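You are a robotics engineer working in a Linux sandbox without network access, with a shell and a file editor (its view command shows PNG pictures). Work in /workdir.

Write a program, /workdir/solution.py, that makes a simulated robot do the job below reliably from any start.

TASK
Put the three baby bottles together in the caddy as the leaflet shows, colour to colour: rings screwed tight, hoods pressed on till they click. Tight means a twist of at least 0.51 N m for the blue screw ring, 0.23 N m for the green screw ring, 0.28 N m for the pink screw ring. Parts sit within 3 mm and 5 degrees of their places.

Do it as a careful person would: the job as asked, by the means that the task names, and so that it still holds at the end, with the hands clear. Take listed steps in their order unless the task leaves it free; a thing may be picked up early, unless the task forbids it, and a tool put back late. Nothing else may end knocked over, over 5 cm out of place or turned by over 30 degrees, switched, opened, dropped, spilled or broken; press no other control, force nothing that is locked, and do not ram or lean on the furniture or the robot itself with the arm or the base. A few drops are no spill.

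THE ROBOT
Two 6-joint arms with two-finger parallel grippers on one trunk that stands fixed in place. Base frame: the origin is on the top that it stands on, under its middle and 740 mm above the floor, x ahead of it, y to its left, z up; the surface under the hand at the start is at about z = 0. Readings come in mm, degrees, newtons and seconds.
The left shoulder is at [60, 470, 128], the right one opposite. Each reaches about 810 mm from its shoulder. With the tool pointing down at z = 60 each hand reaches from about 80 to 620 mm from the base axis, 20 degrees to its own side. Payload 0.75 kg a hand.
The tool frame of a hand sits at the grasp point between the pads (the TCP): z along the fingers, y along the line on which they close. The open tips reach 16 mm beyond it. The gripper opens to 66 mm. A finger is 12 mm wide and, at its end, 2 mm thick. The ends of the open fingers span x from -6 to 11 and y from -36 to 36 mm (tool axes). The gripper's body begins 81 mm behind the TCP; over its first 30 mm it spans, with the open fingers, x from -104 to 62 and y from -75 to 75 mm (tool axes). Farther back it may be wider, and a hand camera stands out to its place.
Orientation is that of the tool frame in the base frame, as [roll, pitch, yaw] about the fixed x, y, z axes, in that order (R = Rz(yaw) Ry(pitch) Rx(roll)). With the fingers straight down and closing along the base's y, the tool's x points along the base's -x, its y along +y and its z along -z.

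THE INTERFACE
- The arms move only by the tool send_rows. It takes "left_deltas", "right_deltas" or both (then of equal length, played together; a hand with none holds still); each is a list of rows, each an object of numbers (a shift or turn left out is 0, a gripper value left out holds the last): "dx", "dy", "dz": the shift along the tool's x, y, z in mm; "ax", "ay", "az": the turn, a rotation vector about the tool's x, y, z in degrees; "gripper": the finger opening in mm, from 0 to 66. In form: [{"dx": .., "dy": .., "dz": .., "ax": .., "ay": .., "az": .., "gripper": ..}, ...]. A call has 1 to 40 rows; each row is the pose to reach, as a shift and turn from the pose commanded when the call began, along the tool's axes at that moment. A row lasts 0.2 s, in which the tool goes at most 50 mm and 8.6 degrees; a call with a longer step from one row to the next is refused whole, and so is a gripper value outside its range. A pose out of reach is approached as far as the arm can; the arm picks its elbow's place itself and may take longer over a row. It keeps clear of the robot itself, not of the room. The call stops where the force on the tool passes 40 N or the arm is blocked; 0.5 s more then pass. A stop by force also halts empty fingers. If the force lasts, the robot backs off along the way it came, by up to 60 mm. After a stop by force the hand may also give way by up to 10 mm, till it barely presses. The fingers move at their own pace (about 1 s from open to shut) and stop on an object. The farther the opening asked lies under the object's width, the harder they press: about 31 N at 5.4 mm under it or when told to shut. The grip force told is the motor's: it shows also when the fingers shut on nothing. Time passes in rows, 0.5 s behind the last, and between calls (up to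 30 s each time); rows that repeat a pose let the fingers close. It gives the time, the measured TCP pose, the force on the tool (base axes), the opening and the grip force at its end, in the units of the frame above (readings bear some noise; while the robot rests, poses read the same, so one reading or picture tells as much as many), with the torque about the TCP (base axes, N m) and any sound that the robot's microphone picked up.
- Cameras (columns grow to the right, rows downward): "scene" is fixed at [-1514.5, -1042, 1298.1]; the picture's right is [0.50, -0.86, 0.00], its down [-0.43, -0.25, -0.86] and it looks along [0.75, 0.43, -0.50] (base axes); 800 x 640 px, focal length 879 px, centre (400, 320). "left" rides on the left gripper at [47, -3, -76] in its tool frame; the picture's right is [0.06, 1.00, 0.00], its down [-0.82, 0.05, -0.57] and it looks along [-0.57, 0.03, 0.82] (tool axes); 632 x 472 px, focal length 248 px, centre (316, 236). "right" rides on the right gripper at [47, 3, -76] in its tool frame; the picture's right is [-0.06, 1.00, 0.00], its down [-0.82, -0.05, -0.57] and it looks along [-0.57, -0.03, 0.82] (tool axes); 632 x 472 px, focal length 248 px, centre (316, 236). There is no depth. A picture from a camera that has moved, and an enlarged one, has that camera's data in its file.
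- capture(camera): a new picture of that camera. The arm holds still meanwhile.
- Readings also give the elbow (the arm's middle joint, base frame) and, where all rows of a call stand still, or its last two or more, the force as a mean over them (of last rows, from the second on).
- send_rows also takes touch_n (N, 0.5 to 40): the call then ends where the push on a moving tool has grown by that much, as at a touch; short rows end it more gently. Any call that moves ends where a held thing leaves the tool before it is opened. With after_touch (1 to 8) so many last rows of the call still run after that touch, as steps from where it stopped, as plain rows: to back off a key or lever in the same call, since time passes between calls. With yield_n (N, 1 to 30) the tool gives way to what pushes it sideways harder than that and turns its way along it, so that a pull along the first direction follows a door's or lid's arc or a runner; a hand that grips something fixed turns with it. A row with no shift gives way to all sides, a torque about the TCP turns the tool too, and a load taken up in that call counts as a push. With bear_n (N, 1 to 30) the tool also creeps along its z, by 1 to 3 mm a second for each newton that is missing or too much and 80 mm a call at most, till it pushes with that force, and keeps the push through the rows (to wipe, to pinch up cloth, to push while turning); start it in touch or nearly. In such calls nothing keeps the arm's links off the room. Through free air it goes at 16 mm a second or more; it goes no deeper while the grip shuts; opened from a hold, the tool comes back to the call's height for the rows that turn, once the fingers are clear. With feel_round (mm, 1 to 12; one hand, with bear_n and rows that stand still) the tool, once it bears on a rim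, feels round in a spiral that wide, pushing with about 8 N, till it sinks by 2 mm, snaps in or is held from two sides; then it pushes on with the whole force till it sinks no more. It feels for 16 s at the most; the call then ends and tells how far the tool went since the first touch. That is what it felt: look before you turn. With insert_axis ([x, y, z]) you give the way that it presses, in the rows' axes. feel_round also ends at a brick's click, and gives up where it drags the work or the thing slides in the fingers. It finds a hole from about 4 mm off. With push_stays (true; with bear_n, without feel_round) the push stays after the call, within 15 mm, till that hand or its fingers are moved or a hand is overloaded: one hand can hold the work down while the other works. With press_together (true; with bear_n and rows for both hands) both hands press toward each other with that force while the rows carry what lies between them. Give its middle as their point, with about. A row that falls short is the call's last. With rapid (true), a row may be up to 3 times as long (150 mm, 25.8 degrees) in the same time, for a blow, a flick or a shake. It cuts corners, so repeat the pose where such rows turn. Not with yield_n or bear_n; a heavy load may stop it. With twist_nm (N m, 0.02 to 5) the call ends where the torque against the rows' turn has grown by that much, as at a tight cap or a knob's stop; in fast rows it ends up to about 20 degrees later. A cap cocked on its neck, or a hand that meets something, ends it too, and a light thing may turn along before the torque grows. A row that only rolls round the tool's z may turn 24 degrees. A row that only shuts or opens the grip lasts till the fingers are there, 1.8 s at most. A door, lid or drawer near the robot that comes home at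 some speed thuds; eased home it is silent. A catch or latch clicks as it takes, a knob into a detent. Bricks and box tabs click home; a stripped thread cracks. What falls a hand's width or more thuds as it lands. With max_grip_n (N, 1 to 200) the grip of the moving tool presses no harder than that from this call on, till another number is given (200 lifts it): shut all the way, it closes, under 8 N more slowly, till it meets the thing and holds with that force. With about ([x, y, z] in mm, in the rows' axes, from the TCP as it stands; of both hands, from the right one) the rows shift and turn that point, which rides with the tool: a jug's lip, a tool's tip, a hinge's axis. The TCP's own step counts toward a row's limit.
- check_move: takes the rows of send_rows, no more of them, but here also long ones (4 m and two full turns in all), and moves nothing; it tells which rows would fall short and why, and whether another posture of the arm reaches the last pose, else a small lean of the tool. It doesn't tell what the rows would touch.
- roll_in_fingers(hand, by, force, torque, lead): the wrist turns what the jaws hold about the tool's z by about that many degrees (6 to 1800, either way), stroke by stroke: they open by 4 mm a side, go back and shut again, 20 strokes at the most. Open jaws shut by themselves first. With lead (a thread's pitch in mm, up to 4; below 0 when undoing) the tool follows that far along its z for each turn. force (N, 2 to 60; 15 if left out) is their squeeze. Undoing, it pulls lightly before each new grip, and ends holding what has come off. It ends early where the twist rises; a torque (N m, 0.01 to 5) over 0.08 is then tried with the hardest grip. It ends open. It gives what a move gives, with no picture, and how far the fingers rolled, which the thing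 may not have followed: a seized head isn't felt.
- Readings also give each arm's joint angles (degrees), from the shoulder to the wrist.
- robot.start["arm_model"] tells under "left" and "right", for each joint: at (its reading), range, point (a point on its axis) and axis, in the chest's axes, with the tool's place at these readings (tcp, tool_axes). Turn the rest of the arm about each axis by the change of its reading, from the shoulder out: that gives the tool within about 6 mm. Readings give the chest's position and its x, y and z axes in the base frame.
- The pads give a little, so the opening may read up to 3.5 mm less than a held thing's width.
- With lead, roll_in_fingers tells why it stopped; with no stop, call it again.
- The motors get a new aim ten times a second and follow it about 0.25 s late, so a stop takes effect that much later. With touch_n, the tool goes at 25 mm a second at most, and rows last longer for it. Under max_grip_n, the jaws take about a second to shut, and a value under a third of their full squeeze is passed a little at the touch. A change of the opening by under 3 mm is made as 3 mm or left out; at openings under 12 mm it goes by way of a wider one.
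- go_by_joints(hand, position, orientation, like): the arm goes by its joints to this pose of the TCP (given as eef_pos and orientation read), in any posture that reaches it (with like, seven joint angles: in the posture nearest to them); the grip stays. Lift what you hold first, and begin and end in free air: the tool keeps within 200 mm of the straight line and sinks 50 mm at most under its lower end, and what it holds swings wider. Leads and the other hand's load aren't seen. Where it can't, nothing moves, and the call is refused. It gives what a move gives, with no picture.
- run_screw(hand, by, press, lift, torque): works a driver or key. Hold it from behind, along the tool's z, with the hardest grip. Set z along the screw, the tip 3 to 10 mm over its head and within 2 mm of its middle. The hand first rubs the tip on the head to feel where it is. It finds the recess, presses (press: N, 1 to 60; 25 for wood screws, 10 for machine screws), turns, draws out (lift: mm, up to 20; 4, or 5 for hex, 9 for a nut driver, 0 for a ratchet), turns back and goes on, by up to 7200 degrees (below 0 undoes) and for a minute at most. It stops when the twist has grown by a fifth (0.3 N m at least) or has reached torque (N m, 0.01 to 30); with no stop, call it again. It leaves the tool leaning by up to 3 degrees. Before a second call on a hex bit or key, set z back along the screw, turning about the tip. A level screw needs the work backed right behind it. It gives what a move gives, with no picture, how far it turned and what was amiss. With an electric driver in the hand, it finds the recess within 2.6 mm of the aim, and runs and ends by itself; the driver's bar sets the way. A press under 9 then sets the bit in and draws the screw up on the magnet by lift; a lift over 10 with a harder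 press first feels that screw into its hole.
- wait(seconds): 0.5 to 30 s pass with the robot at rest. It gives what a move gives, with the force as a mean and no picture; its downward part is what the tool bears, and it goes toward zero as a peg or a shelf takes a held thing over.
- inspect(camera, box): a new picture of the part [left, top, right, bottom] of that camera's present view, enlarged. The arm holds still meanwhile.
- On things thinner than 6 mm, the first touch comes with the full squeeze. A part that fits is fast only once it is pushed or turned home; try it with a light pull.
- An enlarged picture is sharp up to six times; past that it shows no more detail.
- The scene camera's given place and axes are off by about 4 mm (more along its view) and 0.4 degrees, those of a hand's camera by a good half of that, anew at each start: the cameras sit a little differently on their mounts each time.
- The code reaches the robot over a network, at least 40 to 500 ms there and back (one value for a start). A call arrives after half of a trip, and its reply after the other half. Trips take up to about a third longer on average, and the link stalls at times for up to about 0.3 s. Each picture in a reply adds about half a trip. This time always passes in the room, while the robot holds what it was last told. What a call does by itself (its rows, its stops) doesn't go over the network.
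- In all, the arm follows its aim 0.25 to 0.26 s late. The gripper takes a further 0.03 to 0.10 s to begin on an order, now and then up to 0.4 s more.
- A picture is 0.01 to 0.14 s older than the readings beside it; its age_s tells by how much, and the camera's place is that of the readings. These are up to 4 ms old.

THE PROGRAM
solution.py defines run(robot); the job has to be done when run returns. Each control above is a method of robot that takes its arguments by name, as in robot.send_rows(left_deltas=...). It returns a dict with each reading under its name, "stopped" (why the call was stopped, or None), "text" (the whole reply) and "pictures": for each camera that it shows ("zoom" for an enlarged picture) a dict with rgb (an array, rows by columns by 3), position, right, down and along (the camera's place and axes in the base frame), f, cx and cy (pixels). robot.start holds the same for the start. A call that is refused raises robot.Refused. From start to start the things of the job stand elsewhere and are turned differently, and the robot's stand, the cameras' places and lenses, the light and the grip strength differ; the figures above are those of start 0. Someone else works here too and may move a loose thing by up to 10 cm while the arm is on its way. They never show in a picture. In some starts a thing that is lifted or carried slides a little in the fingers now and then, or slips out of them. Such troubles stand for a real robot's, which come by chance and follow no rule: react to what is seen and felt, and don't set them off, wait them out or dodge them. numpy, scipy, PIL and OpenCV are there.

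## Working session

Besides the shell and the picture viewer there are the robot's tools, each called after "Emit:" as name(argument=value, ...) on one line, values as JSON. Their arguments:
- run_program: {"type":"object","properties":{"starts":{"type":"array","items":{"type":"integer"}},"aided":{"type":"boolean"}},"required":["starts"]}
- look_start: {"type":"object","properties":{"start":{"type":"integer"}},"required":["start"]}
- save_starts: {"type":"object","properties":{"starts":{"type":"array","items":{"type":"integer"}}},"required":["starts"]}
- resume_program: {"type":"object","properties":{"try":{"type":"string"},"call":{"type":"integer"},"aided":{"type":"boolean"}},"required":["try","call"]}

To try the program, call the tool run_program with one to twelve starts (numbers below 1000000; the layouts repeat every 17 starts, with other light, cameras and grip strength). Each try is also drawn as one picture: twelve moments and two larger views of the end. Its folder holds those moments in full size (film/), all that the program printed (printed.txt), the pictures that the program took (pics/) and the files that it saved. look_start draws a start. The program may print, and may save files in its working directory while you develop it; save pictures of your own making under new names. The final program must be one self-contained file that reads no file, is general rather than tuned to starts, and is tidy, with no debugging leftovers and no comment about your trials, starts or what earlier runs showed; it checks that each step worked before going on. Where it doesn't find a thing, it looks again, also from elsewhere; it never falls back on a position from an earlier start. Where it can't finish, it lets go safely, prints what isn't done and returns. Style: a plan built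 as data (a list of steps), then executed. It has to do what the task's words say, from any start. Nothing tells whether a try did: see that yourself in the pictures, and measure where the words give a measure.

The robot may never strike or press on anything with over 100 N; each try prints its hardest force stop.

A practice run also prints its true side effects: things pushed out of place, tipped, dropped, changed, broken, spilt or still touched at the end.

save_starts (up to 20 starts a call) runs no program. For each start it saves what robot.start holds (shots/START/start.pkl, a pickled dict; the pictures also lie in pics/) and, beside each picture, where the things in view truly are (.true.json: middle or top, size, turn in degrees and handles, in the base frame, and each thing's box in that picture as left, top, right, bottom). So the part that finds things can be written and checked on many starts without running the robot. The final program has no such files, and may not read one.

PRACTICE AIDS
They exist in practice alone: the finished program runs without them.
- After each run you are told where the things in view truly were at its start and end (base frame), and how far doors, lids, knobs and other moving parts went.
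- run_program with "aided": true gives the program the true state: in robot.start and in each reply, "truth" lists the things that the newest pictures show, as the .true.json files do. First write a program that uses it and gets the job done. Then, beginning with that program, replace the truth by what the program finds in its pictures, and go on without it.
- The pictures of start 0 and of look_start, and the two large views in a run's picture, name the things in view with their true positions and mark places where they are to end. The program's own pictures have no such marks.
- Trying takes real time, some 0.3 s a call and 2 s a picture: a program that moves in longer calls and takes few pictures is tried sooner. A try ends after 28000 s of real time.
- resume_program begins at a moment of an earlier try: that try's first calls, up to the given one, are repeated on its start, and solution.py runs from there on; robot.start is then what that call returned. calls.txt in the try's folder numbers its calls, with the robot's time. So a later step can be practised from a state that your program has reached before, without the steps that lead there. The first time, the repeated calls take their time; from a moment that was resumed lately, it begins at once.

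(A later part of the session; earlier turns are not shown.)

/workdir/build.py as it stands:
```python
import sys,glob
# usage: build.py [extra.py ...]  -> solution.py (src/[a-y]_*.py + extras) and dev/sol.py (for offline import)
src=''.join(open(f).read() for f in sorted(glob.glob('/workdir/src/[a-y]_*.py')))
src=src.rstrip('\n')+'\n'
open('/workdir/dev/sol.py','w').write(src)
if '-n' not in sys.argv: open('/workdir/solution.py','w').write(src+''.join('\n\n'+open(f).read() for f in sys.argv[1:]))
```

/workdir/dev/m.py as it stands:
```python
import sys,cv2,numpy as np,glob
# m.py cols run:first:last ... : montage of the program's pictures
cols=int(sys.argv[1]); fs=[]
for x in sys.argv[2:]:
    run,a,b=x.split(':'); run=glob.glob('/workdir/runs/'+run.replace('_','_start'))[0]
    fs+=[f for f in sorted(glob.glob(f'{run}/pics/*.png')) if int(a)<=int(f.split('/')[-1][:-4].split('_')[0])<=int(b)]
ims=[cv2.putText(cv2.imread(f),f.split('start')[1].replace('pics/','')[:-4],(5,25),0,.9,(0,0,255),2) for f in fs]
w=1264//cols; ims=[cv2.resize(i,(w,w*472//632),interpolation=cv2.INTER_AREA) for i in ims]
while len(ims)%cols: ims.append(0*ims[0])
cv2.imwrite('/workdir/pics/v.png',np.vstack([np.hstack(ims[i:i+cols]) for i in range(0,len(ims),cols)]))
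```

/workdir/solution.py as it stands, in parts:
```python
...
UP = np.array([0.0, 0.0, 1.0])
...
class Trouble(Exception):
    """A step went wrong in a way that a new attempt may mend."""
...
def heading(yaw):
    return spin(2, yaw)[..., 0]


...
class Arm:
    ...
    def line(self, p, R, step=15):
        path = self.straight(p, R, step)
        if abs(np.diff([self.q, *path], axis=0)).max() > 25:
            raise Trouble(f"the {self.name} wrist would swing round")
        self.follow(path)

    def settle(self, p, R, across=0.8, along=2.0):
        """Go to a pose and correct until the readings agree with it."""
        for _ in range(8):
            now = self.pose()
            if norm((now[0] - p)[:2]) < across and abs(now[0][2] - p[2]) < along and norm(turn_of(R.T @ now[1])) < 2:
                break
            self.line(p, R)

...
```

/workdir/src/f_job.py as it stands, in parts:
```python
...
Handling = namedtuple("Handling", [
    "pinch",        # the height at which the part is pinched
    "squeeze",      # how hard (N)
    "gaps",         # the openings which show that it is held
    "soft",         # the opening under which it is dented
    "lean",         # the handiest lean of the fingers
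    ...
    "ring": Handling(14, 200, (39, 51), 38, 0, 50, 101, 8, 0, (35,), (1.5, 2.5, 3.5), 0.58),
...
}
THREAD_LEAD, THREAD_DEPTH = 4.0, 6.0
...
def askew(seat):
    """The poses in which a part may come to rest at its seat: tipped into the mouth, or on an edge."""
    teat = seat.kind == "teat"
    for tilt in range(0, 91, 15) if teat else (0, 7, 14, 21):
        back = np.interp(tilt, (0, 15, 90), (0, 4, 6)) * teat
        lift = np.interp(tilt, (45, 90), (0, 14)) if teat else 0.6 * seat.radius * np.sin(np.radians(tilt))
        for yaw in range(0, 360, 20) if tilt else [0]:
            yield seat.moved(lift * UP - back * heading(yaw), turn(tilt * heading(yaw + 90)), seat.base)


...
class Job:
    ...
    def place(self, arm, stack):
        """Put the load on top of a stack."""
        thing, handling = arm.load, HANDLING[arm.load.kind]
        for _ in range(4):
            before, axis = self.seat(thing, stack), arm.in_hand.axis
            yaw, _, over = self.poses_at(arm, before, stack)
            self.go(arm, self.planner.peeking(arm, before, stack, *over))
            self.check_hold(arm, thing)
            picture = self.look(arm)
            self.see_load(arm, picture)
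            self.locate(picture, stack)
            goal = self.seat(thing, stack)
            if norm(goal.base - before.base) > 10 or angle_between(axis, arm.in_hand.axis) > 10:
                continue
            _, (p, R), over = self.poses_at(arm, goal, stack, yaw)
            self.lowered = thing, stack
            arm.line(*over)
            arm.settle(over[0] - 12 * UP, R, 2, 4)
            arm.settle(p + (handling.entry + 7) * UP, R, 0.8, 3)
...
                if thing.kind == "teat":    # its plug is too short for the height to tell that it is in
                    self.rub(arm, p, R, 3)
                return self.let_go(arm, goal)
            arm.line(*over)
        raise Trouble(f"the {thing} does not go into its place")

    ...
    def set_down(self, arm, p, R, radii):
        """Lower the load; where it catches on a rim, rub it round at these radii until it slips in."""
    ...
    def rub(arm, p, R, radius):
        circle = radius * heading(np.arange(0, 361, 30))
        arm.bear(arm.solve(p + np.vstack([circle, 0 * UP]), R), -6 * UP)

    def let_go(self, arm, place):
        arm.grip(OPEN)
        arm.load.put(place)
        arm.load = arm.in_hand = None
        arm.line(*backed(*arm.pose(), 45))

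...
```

```bash
cd /workdir && cat > /tmp/e3.py <<'EOF'
import sys; sys.path.insert(0,'dev'); from ed import *
sub('f_job.py','''NUDGES = [0 * UP, *3 * heading([0, 180, 60, 240, 120, 300])]    # where a part is tried, around its place
''','')
sub('f_job.py','''    "hood": Handling(14, 200, (37, 53), 49.3, 10, 50, 99, 12, 7, (0, 20), (), 0.58),
''','''    # Let go on the ring's edge, a hood slips into place; pushed there, it would wedge.
    "hood": Handling(14, 200, (37, 53), 49.3, 10, 50, 99, 12, 11, (0, 20), (), 0.58),
''')
cut('f_job.py','''            rubs = list(handling.rubs)
''','''            arm.line(*over)
        raise Trouble(f"the {thing} does not go''','''            arm.settle(p + (handling.entry + 7) * UP, R, 0.8, 3)
            if self.set_down(arm, p + handling.drop * UP, R, list(handling.rubs)):
                if thing.kind == "teat":    # its plug is too short for the height to tell that it is in
                    self.rub(arm, p, R, 3)
                return self.let_go(arm, goal)
''')
sub('f_job.py','else range(0, 29, 7):','else (0, 7, 14, 21):')
EOF
python3 /tmp/e3.py && python3 build.py && awk 'length>120' solution.py; sed -n '/def place(self/,/def lay_down/p' solution.py; cp solution.py keep/v067.py; python3 -c "
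import sys; sys.path.insert(0,'.'); import solution; print(len(solution.PLAN))"
```

```text
    def place(self):
        self.tool = self.arm.pose(self.q)
        self.eye, self.axes = self.arm.camera(*self.tool)
        self.hidden = np.zeros(self.arm.pixels, np.float32)
        for side in (-1, 1):
            corners = (FINGER_OUTLINE + [0, self.gap / 2, 0]) * [1, side, 1]
            pixels = self.project(self.tool[0] + corners @ self.tool[1].T)
            cv2.fillPoly(self.hidden, [pixels.astype(np.int32)], 1)
        self.hidden = cv2.dilate(self.hidden, np.ones((7, 7)))
        self.hidden[[0, -1]] = self.hidden[:, [0, -1]] = 1

    def project(self, points):
        d = (points - self.eye) @ self.axes
        return self.centre + self.focal * d[..., :2] / np.maximum(d[..., 2:], 1)

    def rays(self, pixels):
        return unit(np.insert((pixels - self.centre) / self.focal, 2, 1, -1) @ self.axes.T)

    def ground(self, pixels, z=0.0):
        rays = self.rays(pixels)
        return self.eye + rays * (z - self.eye[2]) / np.minimum(rays[..., 2:], -1e-3)

    @staticmethod
    def sample(image, pixels):
        at = (pixels - 0.5).astype(np.float32).reshape(len(pixels), -1, 2)
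        values = cv2.remap(image, at, None, cv2.INTER_LINEAR, borderMode=cv2.BORDER_REPLICATE)
        return values.reshape(pixels.shape[:-1] + image.shape[2:])

    def contour(self, things, others=()):
        """The outline points that show: in space, in the picture, their normals and thing.

        Last comes the share of the outline that they are."""
        parts, whole = [], 0
        for index, thing in enumerate(things):
            points, outward = thing.outline(self.eye, 1.2 * norm(thing.middle - self.eye) / 200 + 0.6)
            rays, far = unit(points - self.eye), norm(points - self.eye)
            keep = np.ones(len(points), bool)
            for mate in things:
                if mate is not thing:
                    keep &= ~mate.hides(self.eye, unit(points + 2 * outward - self.eye))
            whole += keep.sum()
            for other in others:
                keep &= ~other.hides(self.eye, rays, far - 2)
            pixels = self.project(points)
            keep &= (rays @ self.axes[:, 2] > 0.3) & (abs(pixels - self.centre) < self.centre - 3).all(1)
            tangent = unit(self.project(points + 0.1 * np.cross(outward, rays)) - pixels)
            normals = tangent[:, ::-1] * [-1, 1]
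            normals *= np.sign(np.sum(normals * (self.project(points + 0.1 * outward) - pixels), 1))[:, None]
            parts.append([a[keep] for a in (points, pixels, normals, np.full(len(keep), index))])
        return *map(np.concatenate, zip(*parts)), max(whole, 1)

    def share_seen(self, things, others):
        _, pixels, _, _, whole = self.contour(things, others)
        return (self.sample(self.hidden, pixels) == 0).sum() / whole if len(pixels) else 0.0


class Picture(View):
    """A hand camera's picture, with maps of how much each pixel looks like each colour."""

    def __init__(self, arm, data):
        axes = np.array([data[key] for key in ("right", "down", "along")]).T
        R = turn(turn_of(axes)) @ arm.drawn_mount[1].T
        super().__init__(arm, arm.unchain(data["position"] - R @ arm.drawn_mount[0], R))
        self.tone = np.sqrt(cv2.GaussianBlur(np.asarray(data["rgb"], np.float32), (0, 0), 0.7))
        self.held = []      # what is in the fingers

    def tints(self):
        """Each pixel's colour relative to the table's, which undoes the light and the cast."""
        r, g, b = np.moveaxis(np.log((self.tone ** 2 + 8) / (self.arm.wood + 8), dtype=np.float32), -1, 0)
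        cool = 0.86 * (b - g) - 0.51 * (r - g)      # from the table's colour to white and on to blue
        rosy = 0.86 * (r - g) + 0.51 * (b - g)      # from green to pink
        return cool / self.arm.vividness, rosy / self.arm.vividness, (r + g) / 2

    def classify(self):
        cool, rosy, light = self.tints()
        lit = ramp(light + 0.5 * np.maximum(cool - 0.5, 0) + abs(rosy), -1.2, -0.8)
        self.maps = {
            "pink": lit * ramp(rosy, 0.12, 0.28) * ramp(cool + 0.3 * rosy, -0.05, 0.1),
            "green": lit * ramp(rosy, -0.1, -0.25) * ramp(cool + 0.3 * rosy, 0.5, 0.4),
            "blue": lit * ramp(cool - 0.2 * np.maximum(light, -0.3), 0.44, 0.56)
            * ramp(abs(rosy + 0.3 * cool - 0.15), 0.45, 0.3),
            "cream": ramp(abs(rosy + 0.05), 0.22, 0.14) * ramp(cool, 0.44, 0.34) * ramp(light, -2.6, -2),
            "wood": ramp(cool, 0.3, 0.2) * ramp(abs(rosy), 0.2, 0.12) * ramp(light, -0.9, -0.6),
            "light": light,
        }
        self.shades = {     # these rise by one or more from outside a part of that colour to inside
            "pink": 6 * np.clip(rosy, 0.04, 0.7) * lit,
            "green": 6 * np.clip(-rosy, 0.02, 0.7) * lit,
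            "blue": (3 * np.clip(cool, 0, 0.9) + self.maps["blue"]) * lit,
            "cream": 5 * np.minimum(cool, 0.4) + 2.5 * light - 10 * np.maximum(abs(rosy + 0.04) - 0.08, 0),
        }

    def steps(self, things, owner, pixels, normals, span):
        """How well the picture at each place looks like the edge of its thing, from -1 to 1."""
        out = np.zeros(pixels.shape[:-1])
        inner, outer = (pixels + side * span * normals[:, None] for side in (-1, 1))
        for index in set(owner):
            mine, thing = owner == index, things[index]
            tint = self.shades[thing.colour]
            out[mine] = np.clip(self.sample(tint, inner[mine]) - self.sample(tint, outer[mine]), -1, 1)
            if thing.kind == "teat" and thing.middle[2] > 45:   # its background may be paler or darker
                edge = ramp(self.contrast(pixels[mine], normals[mine], span), 0.3, 1.3)
                out[mine] = self.sample(self.maps["cream"], inner[mine]) * (edge + 0.3) - 0.3
        return out

    def contrast(self, pixels, normals, span):
        inner, outer = (self.sample(self.tone, pixels + side * span * normals[:, None]) for side in (-1, 1))
        return norm(inner - outer)

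    def fit(self, things, others=(), give=(10, 10, 1), sway=(0.2, 0.2, 0), frame=np.eye(3)):
        """Shift and turn things as one body until their outline lies on the picture's edges.

        give and sway are the likely shifts along and turns about the frame's axes."""
        pivot = things[0].middle
        basis = np.zeros((6, 6))
        basis[:3, :3], basis[3:, 3:] = frame * give, frame * sway
        x, swell = np.zeros(6), 0.0

        def slopes(points):
            moves = basis[:3].T[:, None] + np.cross(np.radians(basis[3:].T[:, None]), points - pivot)
            return np.moveaxis(self.project(points + 0.01 * moves) - self.project(points), 0, -1) / 0.01

        for stage, reach in enumerate((2.5, 0.7, 4, 3, 2, 2, 2)):
            moved = [t.moved(basis[:3] @ x, turn(basis[3:] @ x), pivot) for t in things]
            points, pixels, normals, owner, whole = self.contour(moved, others)
            if len(points) < 12:
                return Fit(self, moved, 0.0, 0.0)
            J = slopes(points)
            if stage < 2:       # slide the whole outline over the picture
                to_x = np.linalg.pinv(J.mean(0))
                wide = np.clip(reach * np.linalg.norm(J.mean(0), 2), 3, 70)
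                pitch = max(wide / 22, 1)
                shifts = np.mgrid[-wide:wide + 0.1:pitch, -wide:wide + 0.1:pitch].reshape(2, -1).T
                at = pixels[:, None] + shifts
                score = (np.maximum(self.steps(moved, owner, at, normals, 1 + pitch / 2), -0.3)
                         + 0.4 * ramp(self.contrast(at, normals, 0.5 + pitch / 2), 0.3, 1.5))
                clear = 1 - self.sample(self.hidden, at)
                score = np.sum(score * clear, 0) / (0.7 * clear.sum(0) + 0.3 * len(points))
                x = x + to_x @ shifts[np.argmax(score - 0.012 * norm(x + shifts @ to_x.T) ** 2)]
                continue
            along = np.arange(-reach - 0.5, reach + 0.6, 0.5)
            at = pixels[:, None] + along[:, None] * normals[:, None]
            step, edge = self.steps(moved, owner, at, normals, 2), self.contrast(at, normals, 0.75)
            best = np.argmax((edge * (0.25 + ramp(step, 0, 0.5)))[:, 1:-1], 1) + 1
            before, peak, after = (edge[np.arange(len(best)), best + k] for k in (-1, 0, 1))
            bend = np.maximum(2 * peak - before - after, 1e-3)
            miss = along[best] + np.clip(0.25 * (after - before) / bend, -0.5, 0.5)
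            step = step[np.arange(len(best)), best]
            clear = self.sample(self.hidden, at).max(1) < 0.5
            found = clear * (peak > 0.35) * (peak >= np.maximum(before, after)) * (0.3 + 0.7 * ramp(step, 0.1, 0.4))
            A = np.c_[np.sum(J * normals[..., None], 1), np.full(len(J), 0.4)]
            now, change = np.r_[x, swell], np.r_[np.zeros(6), swell]
            for _ in range(4):
                weight = found / (1 + ((miss - A @ change) / (0.3 * reach)) ** 2) * 100 / whole
                change = np.linalg.solve(A.T * weight @ A + np.eye(7), A.T * weight @ miss - np.r_[x, 0])
            x, swell = x + change[:6], change[6]
        agree = found * (abs(miss - A @ change) < 0.9 + 0.4 * self.focal / norm(points - self.eye))
        moved = [t.moved(basis[:3] @ x, turn(basis[3:] @ x), pivot) for t in things]
        return Fit(self, moved, agree.sum() / max(clear.sum(), 1), clear.sum() / whole)

    def blobs(self, colour, known):
        """The pixels of each patch of this colour on the table, apart from the known things."""
        tint = self.maps[colour]
        if colour == "cream":       # a teat is only a little paler than the wood around it
            tint = self.shades[colour]
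            small = np.clip(20 * tint[::2, ::2] + 128, 0, 255).astype(np.uint8)
            usual = cv2.resize(cv2.medianBlur(small, 41), tint.shape[::-1]).astype(np.float32)
            tint = tint - (usual - 128) / 20 - 0.2
        mask = ((tint > 0.5) & (self.hidden == 0)).astype(np.uint8)
        for thing in known:
            if thing.colour == colour and (thing.middle - self.eye) @ self.axes[:, 2] > 60:
                hull = cv2.convexHull(self.project(thing.outline(self.eye)[0]).astype(np.int32))
                cv2.polylines(cv2.fillConvexPoly(mask, hull, 0), [hull], True, 0, 5)
        count, labels, stats, centres = cv2.connectedComponentsWithStats(
            cv2.morphologyEx(mask, cv2.MORPH_CLOSE, np.ones((3, 3))))
        for label in np.flatnonzero(stats[1:, cv2.CC_STAT_AREA] >= 25) + 1:
            spot = self.ground(centres[label], 20)
            if on_table(spot) and norm(spot - self.eye) < 750:
                yield labels == label, centres[label] + 0.5

    def overlap(self, thing, patch):
        """Slide a thing over the table onto a patch; give it and how much the two overlap."""
        rows, columns = np.nonzero(patch)
        own = np.c_[columns, rows] + 0.5
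        for _ in range(2):
            corners = self.project(thing.middle + np.hypot(thing.radius, thing.height / 2) * CUBE)
            both = np.clip(np.vstack([corners, own]), 0, 2 * self.centre - 1)
            (left, top), (right, bottom) = both.min(0), both.max(0)
            pixels = np.mgrid[left:right:32j, top:bottom:32j].reshape(2, -1).T
            at = tuple(pixels.astype(int).T[::-1])
            model, real = thing.hides(self.eye, self.rays(pixels)) & (self.hidden[at] == 0), patch[at]
            if not model.any():
                return thing, 0.0
            ends = self.ground(np.array([pixels[model].mean(0), own.mean(0)]), thing.middle[2])
            thing = thing.moved(ends[1] - ends[0])
        return thing, (model & real).sum() / (model | real).sum()

    def sightings(self, colour, shapes, known=()):
        """Fits of the parts that lie free on the table in one of the shapes (kind, tilt, yaw)."""
        for patch, centre in self.blobs(colour, known):
            guesses = []
            for kind, tilt, yaw in shapes:
                height = resting(kind, colour, UP, tilt).middle[2]
                guesses.append(self.overlap(resting(kind, colour, self.ground(centre, height), tilt, yaw), patch))
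            guesses.sort(key=lambda guess: -guess[1])
            fits = []
            for thing, overlap in guesses[:5]:
                if overlap > max(0.75 * guesses[0][1], 0.2 if colour == "cream" else 0.5):
                    fit = self.fit([thing], known, give=(5, 5, 4), sway=(0.2, 0.2, 12))
                    fit.worth = fit.seen * (fit.support - 0.4) * (0.8 if colour == "cream" else overlap)
                    if fit.seen > 0.55 and fit.support > 0.55 and self.plausible(fit.thing):
                        fits.append(fit)
            if fits:
                yield max(fits, key=lambda fit: fit.worth)

    def plausible(self, thing):
        """Whether it has wood around it, unlike a drawing, and a teat no colour in it."""
        _, pixels, normals, _, _ = self.contour([thing])
        if thing.kind == "teat" and any(
                self.sample(self.maps[c], pixels - 2 * normals).mean() > 0.15 for c in COLOURS):
            return False
        return thing.kind == "cup" or self.sample(self.maps["wood"], pixels + 6 * normals).mean() > 0.4


class Fit:
    """Things as a picture shows them: the share of their outline in view, and of that confirmed."""

    def __init__(self, picture, things, support, seen):
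        self.picture, self.things, self.thing = picture, things, things[0]
        self.support, self.seen = support, seen
        self.good = support > 0.45 and seen > 0.2


# ---------------------------------------------------------------- the survey of the table

# Seen from the arm's foot: azimuth toward the middle, distance, height, the tool's yaw and lean.
VIEWS = [(70, 290, 270, 0, -14), (68, 330, 330, 0, 15), (62, 400, 340, 70, 0), (50, 330, 380, -70, 14),
         (35, 450, 340, 20, 15), (25, 420, 290, 140, 12), (0, 380, 350, -10, 22), (-5, 280, 270, 0, -14)]
# Likely errors: the joints' offsets, the stand's shift and turn, the camera's shift and turn.
ARM_DOUBT = np.array([0.9, 0.6, 0.6, 2.5, 1.5, 2.5, 3, 3, 1.5, 0.25, 0.25, 0.1, 2.5, 2, 3, 0.3, 0.3, 0.3])


def view_posture(arm, view):
    azimuth, distance, height, yaw, lean = view
    return arm.unchain(arm.shoulder * [1, 1, 0] + distance * heading(arm.side * azimuth) + height * UP,
                       pointing(arm.side * (azimuth + yaw), lean))


def learn_colours(arm, pictures):
    """Note how this arm's camera shows the table and white things."""
    pixels = np.mgrid[4:arm.pixels[1]:8, 4:160:8].reshape(2, -1).T
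    at = tuple(pixels.T[::-1])
    arm.wood = np.median(np.vstack([p.tone[at][abs(p.ground(pixels)[:, 0] - 285) < 165] for p in pictures]), 0) ** 2
    cool, rosy, light = np.concatenate([np.array(p.tints())[:, p.hidden == 0] for p in pictures], 1)
    white = (cool > 0.2) & (abs(rosy) < 0.15) & (light > -0.4)
    arm.vividness *= np.clip(np.median((cool - 0.2 * light)[white]) / 0.36, 0.7, 1.4)


def finger_tips(pictures):
    """The pixels of the open fingers' upper corners, from what is dark in all the pictures."""
< truncated lines 262-659 >
... * arm.mount[1][:, 2])
            q, ease = arm.solve(p, R), self.room.ease(arm, [(p, R)])
            eyes = unit((p + R @ arm.mount[0] - point)[..., :2])
            alike = sum(np.maximum(80 - angle_between(eyes, unit((eye - point)[:2])), 0) for eye in unlike)
            worth = ease - 0.1 * norm(q - arm.q) - 0.5 * alike + self.whim(*ease.shape)
            if ease.max() > CRAMPED:
                return arm, q[ease > CRAMPED][np.argmax(worth[ease > CRAMPED])]
        raise Trouble("there is no place to look from")

    def pressing(self, stack):
        """The arm, yaw and lean with which to press on a stack."""
        poses = lambda lean: [poking(stack[-1], YAWS, lean, height) for height in (0, 40)]
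        options = [(arm, lean, self.room.ease(arm, poses(lean), skip=stack))
                   for arm, lean in product(self.room.arms, LEANS)]
        arm, lean, ease = max(options, key=lambda option: option[2].max() - 0.2 * abs(option[1])
                              - 0.03 * norm(stack[0].base - option[0].shoulder))
        return arm, self.best_yaw(arm, ease, poses(lean)[1]), lean

    def screwing(self, stack, ways):
        """How to screw the top of a stack down, given the ways in which its bottle may be tilted."""
        ring, options = stack[-1], []
        for arm, lean in product(self.room.arms, LEANS):
            pose = ring_grasp(ring, YAWS, lean)
            free = self.room.ease(arm, [pose, backed(*pose, BACK)], skip=stack)
            for way in ways:
                tilted = wrenched(pose, ring, way, jamming_tilt(ring), 0)
                ease = np.minimum(free, self.room.ease(arm, [tilted], gap=38, skip=stack) + 2)
                ease = np.min([np.roll(ease, k) for k in range(3)], 0)
                worth = np.minimum(ease, 8) - 20 * abs(heading(YAWS - 10) @ way)   # jaws along the way
                best = np.argmax(worth - 99 * (ease < 0))
                if ease[best] > 0:
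                    after, before = (np.argmin(np.roll(free, -best)[order] > CRAMPED)
                                     for order in (slice(None), slice(None, None, -1)))
                    stroke = YAWS[best] + 10 * np.arange(max(after - 1, 0), -max(before, 3) - 1, -1)
                    reach = norm(tilted[0][best] - HAND * tilted[1][best, :, 2] - arm.shoulder)
                    score = worth[best] + min(len(stroke), 18) / 3 - 0.3 * abs(lean) - max(reach - 560, 0) / 10
                    options.append((score + self.whim(), Screwing(arm, lean, stroke[0], stroke[-1], YAWS[best], way)))
        if not options:
            raise Trouble(f"no hand has room to turn the {ring}")
        return max(options, key=lambda option: option[0])[1]


# ---------------------------------------------------------------- the job

class Job:
    def __init__(self, robot):
        self.robot = robot
        self.arms = [Arm(robot, "left"), Arm(robot, "right")]
        self.room = Room(self.arms)
        self.planner = Planner(self.room)
        self.stacks = {}        # for each colour its cup and what stands in it, from the bottom up
        self.lowered = None, None   # the part that was last lowered onto a stack, and that stack
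        self.berth = None           # where the cups are to be slid to
        self.busy = self.arms[0]
        self.overviews = []

    def loose(self):
        return self.room.standing(*sum(self.stacks.values(), []))

    def park(self, arm):
        posture = view_posture(arm, VIEWS[-1])
        if norm(arm.q - posture) > 5:
            self.busy = arm
            self.room.travel(arm, posture)

    def go(self, arm, posture):
        self.park(self.room.other(arm))
        self.busy = arm
        self.room.travel(arm, posture)

    # -- looking

    def capture(self, arm):
        return Picture(arm, self.robot.capture(camera=arm.name)["pictures"][arm.name])

    def look_around(self):
        """Survey the table; each further attempt adds pictures from other places."""
        change = len(self.overviews) / (2 * len(VIEWS)) * np.array([-7, -15, 10, 20, 0])
        for arm in sorted(self.arms, key=lambda arm: -arm.q[0]):
            for view in VIEWS:
                with suppress(Trouble):
                    self.go(arm, view_posture(arm, view + change))
                self.overviews.append(self.capture(arm))
        survey(self.room, self.overviews)
        self.stacks = {t.colour: [t] for t in self.room.things if t.kind == "cup"}
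        if len(self.room.things) < len(SECTIONS) * len(COLOURS):
            raise Trouble("not all of the parts are in sight")
        self.overviews.clear()

    def look(self, arm):
        """Take a picture, and note any loose part in it that is no longer where it was."""
        picture = self.capture(arm)
        picture.classify()
        picture.held = [arm.in_hand.moved(*picture.tool)] if arm.load else []
        self.notice_caddy(picture)
        for thing in self.loose():
            others = self.room.standing(thing) + picture.held
            if not thing.lost and norm(thing.middle - picture.eye) < 350 and picture.share_seen([thing], others) > 0.8:
                thing.lost = picture.fit([thing], others, give=(4, 4, 3)).support < 0.35
            if thing.lost:
                self.notice(picture, thing, others)
        return picture

    def notice_caddy(self, picture):
        """Look for the caddy, with all that stands in it, around its last place."""
        things = sum(self.stacks.values(), [])
        if any(thing.lost for thing in things):
            fits = [picture.fit([t.moved([x, y, 0]) for t in things], self.loose() + picture.held,
                                give=(10, 10, 0.5), sway=(0.2, 0.2, 5))
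                    for x, y in product(range(-105, 106, 35), repeat=2) if np.hypot(x, y) < 120]
            best = max(fits, key=lambda fit: fit.support * (fit.seen > 0.5))
            if best.support > 0.55 and best.seen > 0.5:
                for stack in self.stacks.values():
                    self.shift(stack, best.things[things.index(stack[0])])

    @staticmethod
    def notice(picture, thing, others):
        """Look for a lost part on the table, in any of the ways in which it can rest there."""
        shapes = [(thing.kind, tilt, yaw) for tilt in RESTS[thing.kind]
                  for yaw in (range(0, 360, 20) if tilt % 180 else [0])]
        fits = [fit for fit in picture.sightings(thing.colour, shapes, others) if fit.support > 0.65]
        if fits:
            found = max(fits, key=lambda fit: fit.support - norm(fit.thing.base - thing.base) / 2000).thing
            tilt = min(RESTS[thing.kind], key=lambda tilt: abs(tilt - found.tilt))
            thing.put(resting(thing.kind, thing.colour, found.middle, tilt, bearing(found.axis)))

    def slanting_pictures(self, stack, kind):
        """Pictures from three sides of where a kind of part sits in a stack."""
        point, misses = stack[0].at(60 if kind == "bottle" else 100), 0
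        sides = [other[0].base for other in self.stacks.values() if other is not stack]
        for _ in range(3):
            self.go(*self.planner.viewpoint(self.busy, point, 185, (20, 30), sides))
            picture = self.look(self.busy)
            sides.append(picture.eye)
            try:
                self.locate(picture, stack)
            except Trouble:
                misses += 1
                if misses == 3:
                    raise
            else:
                yield picture

    def examine(self, thing, stack):
        """Look for a lost part on top of a stack, where it may sit askew."""
        poses = lambda: list(askew(self.seat(thing, stack)))
        thing.base, thing.axis = poses()[0].base, UP
        fits = [[picture.fit([pose], self.room.standing(thing), give=(1, 1, 1), sway=(2, 2, 2)) for pose in poses()]
                for picture in self.slanting_pictures(stack, thing.kind)]
        support = np.mean([[fit.support for fit in row] for row in fits], 0)
        if thing.lost and support.max() > HANDLING[thing.kind].proof:
            thing.put(poses()[support.argmax()])
            thing.under = list(stack)

    def search(self, thing):
        """Look for a lost part: on the stack that it was lowered onto, around its last place, then all over."""
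        if thing is self.lowered[0] and thing in self.loose():
            self.examine(*self.lowered)
            if not thing.lost:
                return
        arms, eyes = sorted(self.arms, key=lambda arm: norm(arm.pose()[0] - thing.base)), []
        for arm in arms:
            for distance in (270, 340):
                with suppress(Trouble):
                    point = np.r_[thing.middle[:2], 40]
                    self.go(*self.planner.viewpoint(arm, point, distance, (-10, 0, 10), eyes))
                    eyes.append(self.look(self.busy).eye)
                if not thing.lost:
                    return
        for arm in arms:
            for view in VIEWS:
                with suppress(Trouble):
                    self.go(arm, view_posture(arm, view))
                    self.look(arm)
                if not thing.lost:
                    return
        print(f"the {thing} is nowhere to be seen")
        thing.lost = False

    def find_lost(self):
        for thing in self.room.standing():
            if thing.lost:
                self.search(thing)

    def locate(self, picture, things):
        """Set the place of a part or a stack by a picture."""
        fit = picture.fit(things, self.room.standing(*things) + picture.held, give=(6, 6, 1.5), sway=(0.2, 0.2, 5))
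        if not fit.good:
            things[0].lost = True
            self.notice_caddy(picture)
            raise Trouble(f"the {things[0]} is not where it was")
        self.shift(things, fit.thing)

    @staticmethod
    def shift(things, found):
        """Slide things over the table until the first is where it was found."""
        shift = (found.base - things[0].base) * [1, 1, 0]
        for thing in things:
            thing.base, thing.lost = thing.base + shift, False
        if 20 < things[0].tilt < 160:
            things[0].axis = found.axis

    def see_load(self, arm, picture):
        """Measure how the part sits in the fingers: as it was gripped, slid down, or swung round."""
        def fit(slid, swung, mm):
            guess = arm.in_hand.moved(0, spin(1, swung), PINCH).moved(*picture.tool).moved(-slid * UP)
            found = picture.fit([guess], give=(mm, 0.4, mm), sway=(0.7, 1.5 * mm, 0.7), frame=picture.tool[1])
            found.worth = found.support - 0.06 * (slid > 0) - 0.01 * slid - 0.25 * (mm > 1)
            return found

        arm.in_hand.dent = np.array([0, max(1 - arm.gap / HANDLING[arm.load.kind].soft, 0), 0])
        fits = [fit(slid, 0, 0.7) for slid in (0, 2.5, 5, 7.5, 10)]
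        if max(found.support for found in fits) < 0.6:
            fits += [fit(0, swung, 4) for swung in (0, -12, 12, -25, 25, -45, 45)]
        best = max(fits, key=lambda found: found.worth + found.good)
        if not best.good:
            raise Trouble(f"the {arm.load} is not seen in the fingers")
        arm.in_hand, picture.held = in_tool(best.thing, *picture.tool), [best.thing]

    def check_top(self, stack):
        """By slanting pictures: whether the top part of a stack sits in its place."""
        top = stack[-1]
        for picture in self.slanting_pictures(stack, top.kind):
            fit = picture.fit([top], self.room.standing(top), give=(1, 1, 4), sway=(3, 3, 0))
            off = fit.thing.middle - top.middle
            if fit.support > HANDLING[top.kind].proof and fit.thing.tilt < 6 and norm(off[:2]) < 3 and -5 < off[2] < 3:
                return True
        return False

    # -- picking and placing

    def seat(self, thing, stack):
        return Thing(thing.kind, thing.colour, [*stack[-1].base[:2], PLATE_TOP + HANDLING[thing.kind].seat])

    def pick(self, arm, thing, lean):
        yaw = self.planner.best_yaw(arm, self.planner.pick_ease(arm, thing, lean), grasp(thing, YAWS, lean))
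        self.go(arm, arm.solve(*backed(*grasp(thing, yaw, lean), BACK)))
        for distance, leeway in ((35, 15), (8, 5)):
            before = thing.moved(0)
            self.locate(self.look(arm), [thing, *thing.under])
            if norm(thing.base - before.base) > leeway or angle_between(thing.axis, before.axis) > 20:
                raise Trouble(f"the {thing} has moved")
            p, R = grasp(thing, yaw, lean)
            arm.line(*backed(p, R, (p - arm.pose()[0]) @ R[:, 2] - 8))
            arm.line(*backed(p, R, distance))
        arm.settle(p, R, 1.2, 1.5)
        pose = arm.pose()
        arm.grip(0, HANDLING[thing.kind].squeeze)
        self.check_hold(arm, thing)
        arm.load, arm.lean, held = thing, lean, in_tool(thing, *pose)
        arm.in_hand = held.moved([0, -held.at(HANDLING[thing.kind].pinch)[1], 0])
        arm.line(p + 35 * UP, R, 10)

    def check_hold(self, arm, thing):
        low, high = HANDLING[thing.kind].gaps
        if not low < arm.gap < high:
            thing.lost = True
            raise Trouble(f"the {thing} is not in the fingers")

    def poses_at(self, arm, goal, under, yaw=None):
        """The yaw with which to put the load down, and the tool's poses at its goal and over it."""
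        if yaw is None:
            ease = self.planner.place_ease(arm, arm.load, goal, under, arm.lean, arm.in_hand)
            yaw = self.planner.best_yaw(arm, ease, place_poses(goal, under, arm.in_hand, YAWS, arm.lean)[1])
        return yaw, *place_poses(goal, under, arm.in_hand, yaw, arm.lean)

    def place(self, arm, stack):
        """Put the load on top of a stack."""
        thing, handling = arm.load, HANDLING[arm.load.kind]
        for _ in range(4):
            before, axis = self.seat(thing, stack), arm.in_hand.axis
            yaw, _, over = self.poses_at(arm, before, stack)
            self.go(arm, self.planner.peeking(arm, before, stack, *over))
            self.check_hold(arm, thing)
            picture = self.look(arm)
            self.see_load(arm, picture)
            self.locate(picture, stack)
            goal = self.seat(thing, stack)
            if norm(goal.base - before.base) > 10 or angle_between(axis, arm.in_hand.axis) > 10:
                continue
            _, (p, R), over = self.poses_at(arm, goal, stack, yaw)
            self.lowered = thing, stack
            arm.line(*over)
            arm.settle(over[0] - 12 * UP, R, 2, 4)
            arm.settle(p + (handling.entry + 7) * UP, R, 0.8, 3)
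            if self.set_down(arm, p + handling.drop * UP, R, list(handling.rubs)):
                if thing.kind == "teat":    # its plug is too short for the height to tell that it is in
                    self.rub(arm, p, R, 3)
                return self.let_go(arm, goal)
            arm.line(*over)
        raise Trouble(f"the {thing} does not go into its place")

    def lay_down(self, arm, stand):
20
```

Emit:
run_program(starts=[241,242,243,245,250,253])

```text
start 241: the program ran to its end; ended at 1003 s after 604 calls; force stops 0; side effects: none; picture: runs/067_start241/film.png
truly, at the start (base frame, mm): bottle caddy middle [273.0, -8.0, 17.0], turned -1.0 degrees; blue baby bottle middle [278.0, -378.0, 53.0], turned 47.0 degrees; bottle teat middle [429.0, 282.0, 20.0], turned 145.0 degrees; green baby bottle middle [383.0, -159.0, 53.0], turned -60.0 degrees; bottle teat middle [219.0, 300.0, 20.0], turned 3.0 degrees; pink baby bottle middle [52.0, -313.0, 53.0], turned 37.0 degrees; bottle teat middle [175.0, 386.0, 20.0], turned -20.0 degrees; blue screw ring middle [417.0, 101.0, 8.0], turned -160.0 degrees; blue bottle hood middle [289.0, -166.0, 26.0], turned 155.0 degrees; green screw ring middle [284.0, 135.0, 8.0], turned 54.0 degrees; green bottle hood middle [365.0, -418.0, 26.0], turned 71.0 degrees; pink screw ring middle [328.0, 219.0, 8.0], turned 153.0 degrees; pink bottle hood middle [565.0, -250.0, 26.0], turned 148.0 degrees; baby bottle leaflet middle [611.0, 34.0, 133.0], turned -93.0 degrees
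truly, at the end (base frame, mm): bottle caddy middle [273.0, -8.0, 17.0], turned -2.0 degrees; blue baby bottle middle [188.0, -6.0, 63.0], turned -31.0 degrees; bottle teat middle [273.0, -9.0, 132.0], turned -124.0 degrees; green baby bottle middle [273.0, -8.0, 63.0], turned -129.0 degrees; pink baby bottle middle [357.0, -11.0, 63.0], turned 177.0 degrees; bottle teat middle [357.0, -11.0, 132.0], turned -52.0 degrees; blue screw ring middle [188.0, -6.0, 113.0], turned -67.0 degrees; blue bottle hood middle [188.0, -6.0, 135.0], turned 168.0 degrees; green screw ring middle [273.0, -8.0, 113.0], turned 82.0 degrees; green bottle hood middle [273.0, -8.0, 135.0], turned -165.0 degrees; pink screw ring middle [357.0, -11.0, 113.0], turned 28.0 degrees; pink bottle hood middle [357.0, -11.0, 135.0], turned 50.0 degrees
all three bottles are put together

start 242: the program ran to its end; ended at 1125 s after 586 calls; force stops 0; side effects: none; picture: runs/067_start242/film.png
truly, at the start (base frame, mm): bottle caddy middle [331.0, 24.0, 17.0], turned 106.0 degrees; blue baby bottle middle [147.0, -326.0, 53.0], turned 75.0 degrees; bottle teat middle [344.0, 334.0, 20.0], turned -79.0 degrees; green baby bottle middle [152.0, -87.0, 53.0], turned -175.0 degrees; bottle teat middle [477.0, 420.0, 20.0], turned -10.0 degrees; pink baby bottle middle [490.0, -343.0, 53.0], turned -31.0 degrees; bottle teat middle [312.0, 245.0, 20.0], turned -55.0 degrees; blue screw ring middle [224.0, 227.0, 8.0], turned -160.0 degrees; blue bottle hood middle [413.0, -214.0, 26.0], turned -31.0 degrees; green screw ring middle [280.0, 494.0, 8.0], turned 19.0 degrees; green bottle hood middle [302.0, -164.0, 26.0], turned 62.0 degrees; pink screw ring middle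 [204.0, 124.0, 8.0], turned 161.0 degrees; pink bottle hood middle [272.0, -244.0, 26.0], turned 4.0 degrees; baby bottle leaflet middle [554.0, 125.0, 133.0], turned -88.0 degrees
truly, at the end (base frame, mm): bottle caddy middle [330.0, 30.0, 17.0], turned 106.0 degrees; blue baby bottle middle [353.0, -52.0, 63.0], turned -104.0 degrees; green baby bottle middle [329.0, 30.0, 63.0], turned -10.0 degrees; pink baby bottle middle [307.0, 111.0, 63.0], turned -50.0 degrees; blue screw ring middle [353.0, -52.0, 113.0], turned -34.0 degrees; blue bottle hood middle [353.0, -52.0, 135.0], turned -14.0 degrees; green screw ring middle [329.0, 30.0, 113.0], turned -5.0 degrees; green bottle hood middle [329.0, 30.0, 135.0], turned 100.0 degrees; pink screw ring middle [307.0, 111.0, 113.0], turned 176.0 degrees; pink bottle hood middle [307.0, 111.0, 135.0], turned -18.0 degrees
all three bottles are put together

start 243: the program ran to its end; ended at 870 s after 585 calls; force stops 0; side effects: none; picture: runs/067_start243/film.png
truly, at the start (base frame, mm): bottle caddy middle [326.0, 41.0, 17.0], turned -92.0 degrees; blue baby bottle middle [443.0, -196.0, 53.0], turned 68.0 degrees; bottle teat middle [213.0, 8.0, 20.0], turned 43.0 degrees; green baby bottle middle [381.0, -305.0, 53.0], turned -104.0 degrees; bottle teat middle [279.0, 407.0, 20.0], turned 153.0 degrees; pink baby bottle middle [383.0, -416.0, 53.0], turned -57.0 degrees; bottle teat middle [358.0, 469.0, 20.0], turned 51.0 degrees; blue screw ring middle [112.0, 52.0, 8.0], turned -160.0 degrees; blue bottle hood middle [229.0, -108.0, 26.0], turned -173.0 degrees; green screw ring middle [442.0, 78.0, 8.0], turned -13.0 degrees; green bottle hood middle [180.0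, -191.0, 26.0], turned 43.0 degrees; pink screw ring middle [425.0, 314.0, 8.0], turned -177.0 degrees; pink bottle hood middle [293.0, -210.0, 26.0], turned 145.0 degrees; baby bottle leaflet middle [621.0, 123.0, 133.0], turned -100.0 degrees
truly, at the end (base frame, mm): bottle caddy middle [322.0, 44.0, 17.0], turned -93.0 degrees; blue baby bottle middle [326.0, 128.0, 63.0], turned -37.0 degrees; green baby bottle middle [322.0, 44.0, 63.0], turned 169.0 degrees; pink baby bottle middle [316.0, -40.0, 63.0], turned -125.0 degrees; bottle teat middle [315.0, -40.0, 132.0], turned -28.0 degrees; blue screw ring middle [326.0, 128.0, 113.0], turned -95.0 degrees; blue bottle hood middle [326.0, 128.0, 135.0], turned -164.0 degrees; green screw ring middle [322.0, 44.0, 113.0], turned 20.0 degrees; green bottle hood middle [322.0, 44.0, 135.0], turned 34.0 degrees; pink screw ring middle [316.0, -40.0, 113.0], turned 129.0 degrees; pink bottle hood middle [316.0, -40.0, 135.0], turned 155.0 degrees
all three bottles are put together

start 245: the program ran to its end; ended at 1198 s after 783 calls; force stops 0; side effects: none; picture: runs/067_start245/film.png
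truly, at the start (base frame, mm): bottle caddy middle [318.0, -127.0, 17.0], turned -98.0 degrees; blue baby bottle middle [273.0, -349.0, 53.0], turned -130.0 degrees; bottle teat middle [202.0, -137.0, 20.0], turned -96.0 degrees; green baby bottle middle [382.0, -330.0, 53.0], turned -47.0 degrees; bottle teat middle [436.0, -170.0, 20.0], turned 169.0 degrees; pink baby bottle middle [309.0, -522.0, 53.0], turned -141.0 degrees; bottle teat middle [217.0, 272.0, 20.0], turned 105.0 degrees; blue screw ring middle [252.0, 187.0, 8.0], turned 19.0 degrees; blue bottle hood middle [434.0, -480.0, 26.0], turned -73.0 degrees; green screw ring middle [159.0, -11.0, 8.0], turned -118.0 degrees; green bottle hood middle [224.0, -466.0, 26.0], turned 111.0 degrees; pink screw ring middle [449.0, 172.0, 8.0], turned -169.0 degrees; pink bottle hood middle [69.0, -232.0, 26.0], turned 123.0 degrees
truly, at the end (base frame, mm): bottle caddy middle [314.0, -133.0, 17.0], turned -98.0 degrees; blue baby bottle middle [325.0, -50.0, 63.0], turned -18.0 degrees; bottle teat middle [326.0, -49.0, 132.0], turned 90.0 degrees; green baby bottle middle [314.0, -134.0, 63.0], turned 148.0 degrees; bottle teat middle [314.0, -133.0, 132.0], turned 48.0 degrees; pink baby bottle middle [301.0, -217.0, 63.0], turned 88.0 degrees; blue screw ring middle [325.0, -50.0, 113.0], turned 109.0 degrees; blue bottle hood middle [325.0, -50.0, 135.0], turned -56.0 degrees; green screw ring middle [314.0, -134.0, 113.0], turned -114.0 degrees; green bottle hood middle [314.0, -134.0, 135.0], turned 66.0 degrees; pink screw ring middle [301.0, -217.0, 113.0], turned -138.0 degrees; pink bottle hood middle [301.0, -217.0, 135.0], turned 74.0 degrees
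put teat blue: the teat does not sit in its place
put teat blue: the teat is not where it was
put teat blue: no hand can take the teat to its place
put teat blue: the teat is not in the fingers
tighten ring blue: the blue ring is not tight
all three bottles are put together

start 250: the program ran to its end; ended at 969 s after 598 calls; force stops 0; side effects: none; picture: runs/067_start250/film.png
truly, at the start (base frame, mm): bottle caddy middle [265.0, -31.0, 17.0], turned 172.0 degrees; blue baby bottle middle [429.0, -331.0, 53.0], turned -79.0 degrees; bottle teat middle [153.0, 334.0, 20.0], turned -179.0 degrees; green baby bottle middle [330.0, -265.0, 53.0], turned -90.0 degrees; bottle teat middle [454.0, 394.0, 20.0], turned 71.0 degrees; pink baby bottle middle [240.0, -346.0, 53.0], turned -125.0 degrees; bottle teat middle [202.0, 108.0, 20.0], turned -33.0 degrees; blue screw ring middle [326.0, 84.0, 8.0], turned -79.0 degrees; blue bottle hood middle [344.0, -173.0, 26.0], turned -83.0 degrees; green screw ring middle [439.0, 235.0, 8.0], turned -7.0 degrees; green bottle hood middle [193.0, -468.0, 26.0], turned 86.0 degrees; pink screw ring middle [240.0, 286.0, 8.0], turned -75.0 degrees; pink bottle hood middle [367.0, -470.0, 26.0], turned -98.0 degrees; baby bottle leaflet middle [632.0, 2.0, 133.0], turned -84.0 degrees
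truly, at the end (base frame, mm): bottle caddy middle [266.0, -34.0, 17.0], turned 171.0 degrees; blue baby bottle middle [348.0, -47.0, 63.0], turned -175.0 degrees; bottle teat middle [266.0, -35.0, 132.0], turned 164.0 degrees; green baby bottle middle [266.0, -34.0, 63.0], turned 125.0 degrees; bottle teat middle [184.0, -21.0, 132.0], turned 11.0 degrees; pink baby bottle middle [183.0, -21.0, 63.0], turned 166.0 degrees; bottle teat middle [348.0, -48.0, 132.0], turned -108.0 degrees; blue screw ring middle [348.0, -47.0, 113.0], turned -56.0 degrees; blue bottle hood middle [348.0, -47.0, 135.0], turned -50.0 degrees; green screw ring middle [266.0, -34.0, 113.0], turned -118.0 degrees; green bottle hood middle [266.0, -34.0, 135.0], turned 75.0 degrees; pink screw ring middle [183.0, -21.0, 113.0], turned 5.0 degrees; pink bottle hood middle [183.0, -21.0, 135.0], turned 36.0 degrees
put teat blue: the teat has moved
put teat blue: the teat has moved
all three bottles are put together

start 253: the program ran to its end; ended at 1037 s after 576 calls; force stops 0; side effects: none; picture: runs/067_start253/film.png
truly, at the start (base frame, mm): bottle caddy middle [362.0, -118.0, 17.0], turned 144.0 degrees; blue baby bottle middle [172.0, -347.0, 53.0], turned -166.0 degrees; bottle teat middle [400.0, 104.0, 20.0], turned -28.0 degrees; green baby bottle middle [410.0, -313.0, 53.0], turned 99.0 degrees; bottle teat middle [345.0, 241.0, 20.0], turned 35.0 degrees; pink baby bottle middle [364.0, -496.0, 53.0], turned -84.0 degrees; bottle teat middle [549.0, 214.0, 20.0], turned 95.0 degrees; blue screw ring middle [248.0, 97.0, 8.0], turned -74.0 degrees; blue bottle hood middle [565.0, -385.0, 26.0], turned 159.0 degrees; green screw ring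 middle [185.0, -60.0, 8.0], turned -131.0 degrees; green bottle hood middle [269.0, -444.0, 26.0], turned -22.0 degrees; pink screw ring middle [73.0, -68.0, 8.0], turned 96.0 degrees; pink bottle hood middle [161.0, -211.0, 26.0], turned -10.0 degrees; baby bottle leaflet middle [634.0, -71.0, 133.0], turned -84.0 degrees
truly, at the end (base frame, mm): bottle caddy middle [361.0, -119.0, 17.0], turned 144.0 degrees; blue baby bottle middle [429.0, -169.0, 63.0], turned 17.0 degrees; bottle teat middle [430.0, -170.0, 132.0], turned -149.0 degrees; green baby bottle middle [361.0, -119.0, 63.0], turned -22.0 degrees; pink baby bottle middle [293.0, -69.0, 63.0], turned 158.0 degrees; bottle teat middle [292.0, -68.0, 132.0], turned -74.0 degrees; blue screw ring middle [429.0, -169.0, 113.0], turned -61.0 degrees; blue bottle hood middle [429.0, -169.0, 135.0], turned -172.0 degrees; green screw ring middle [361.0, -119.0, 113.0], turned -120.0 degrees; green bottle hood middle [361.0, -119.0, 135.0], turned 7.0 degrees; pink bottle hood middle [293.0, -69.0, 135.0], turned 38.0 degrees
all three bottles are put together
```

```bash
cd /workdir && head -5 runs/067_start245/calls.txt && ls runs/067_start245/pics | grep png | sed -n '30,70p' | tr '\n' ' '
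```

```text
1 0.8 s go_by_joints
2 0.9 s check_move
3 2.3 s send_rows
4 3.1 s go_by_joints
5 3.3 s check_move
145_right.png 159_right.png 163_right.png 166_right.png 178_right.png 189_right.png 194_right.png 197_right.png 203_right.png 207_right.png 212_right.png 215_right.png 222_right.png 227_right.png 232_right.png 237_right.png 241_right.png 245_right.png 258_right.png 262_right.png 266_right.png 270_right.png 273_right.png 282_right.png 295_right.png 298_right.png 301_right.png 310_right.png 320_right.png 327_left.png 330_left.png 338_left.png 347_left.png 353_right.png 356_right.png 366_right.png 381_right.png 386_left.png 389_left.png 398_left.png 412_left.png 
```

```bash
cd /workdir && python3 dev/m.py 4 067_245:159:300
```

```text
(no output)
```

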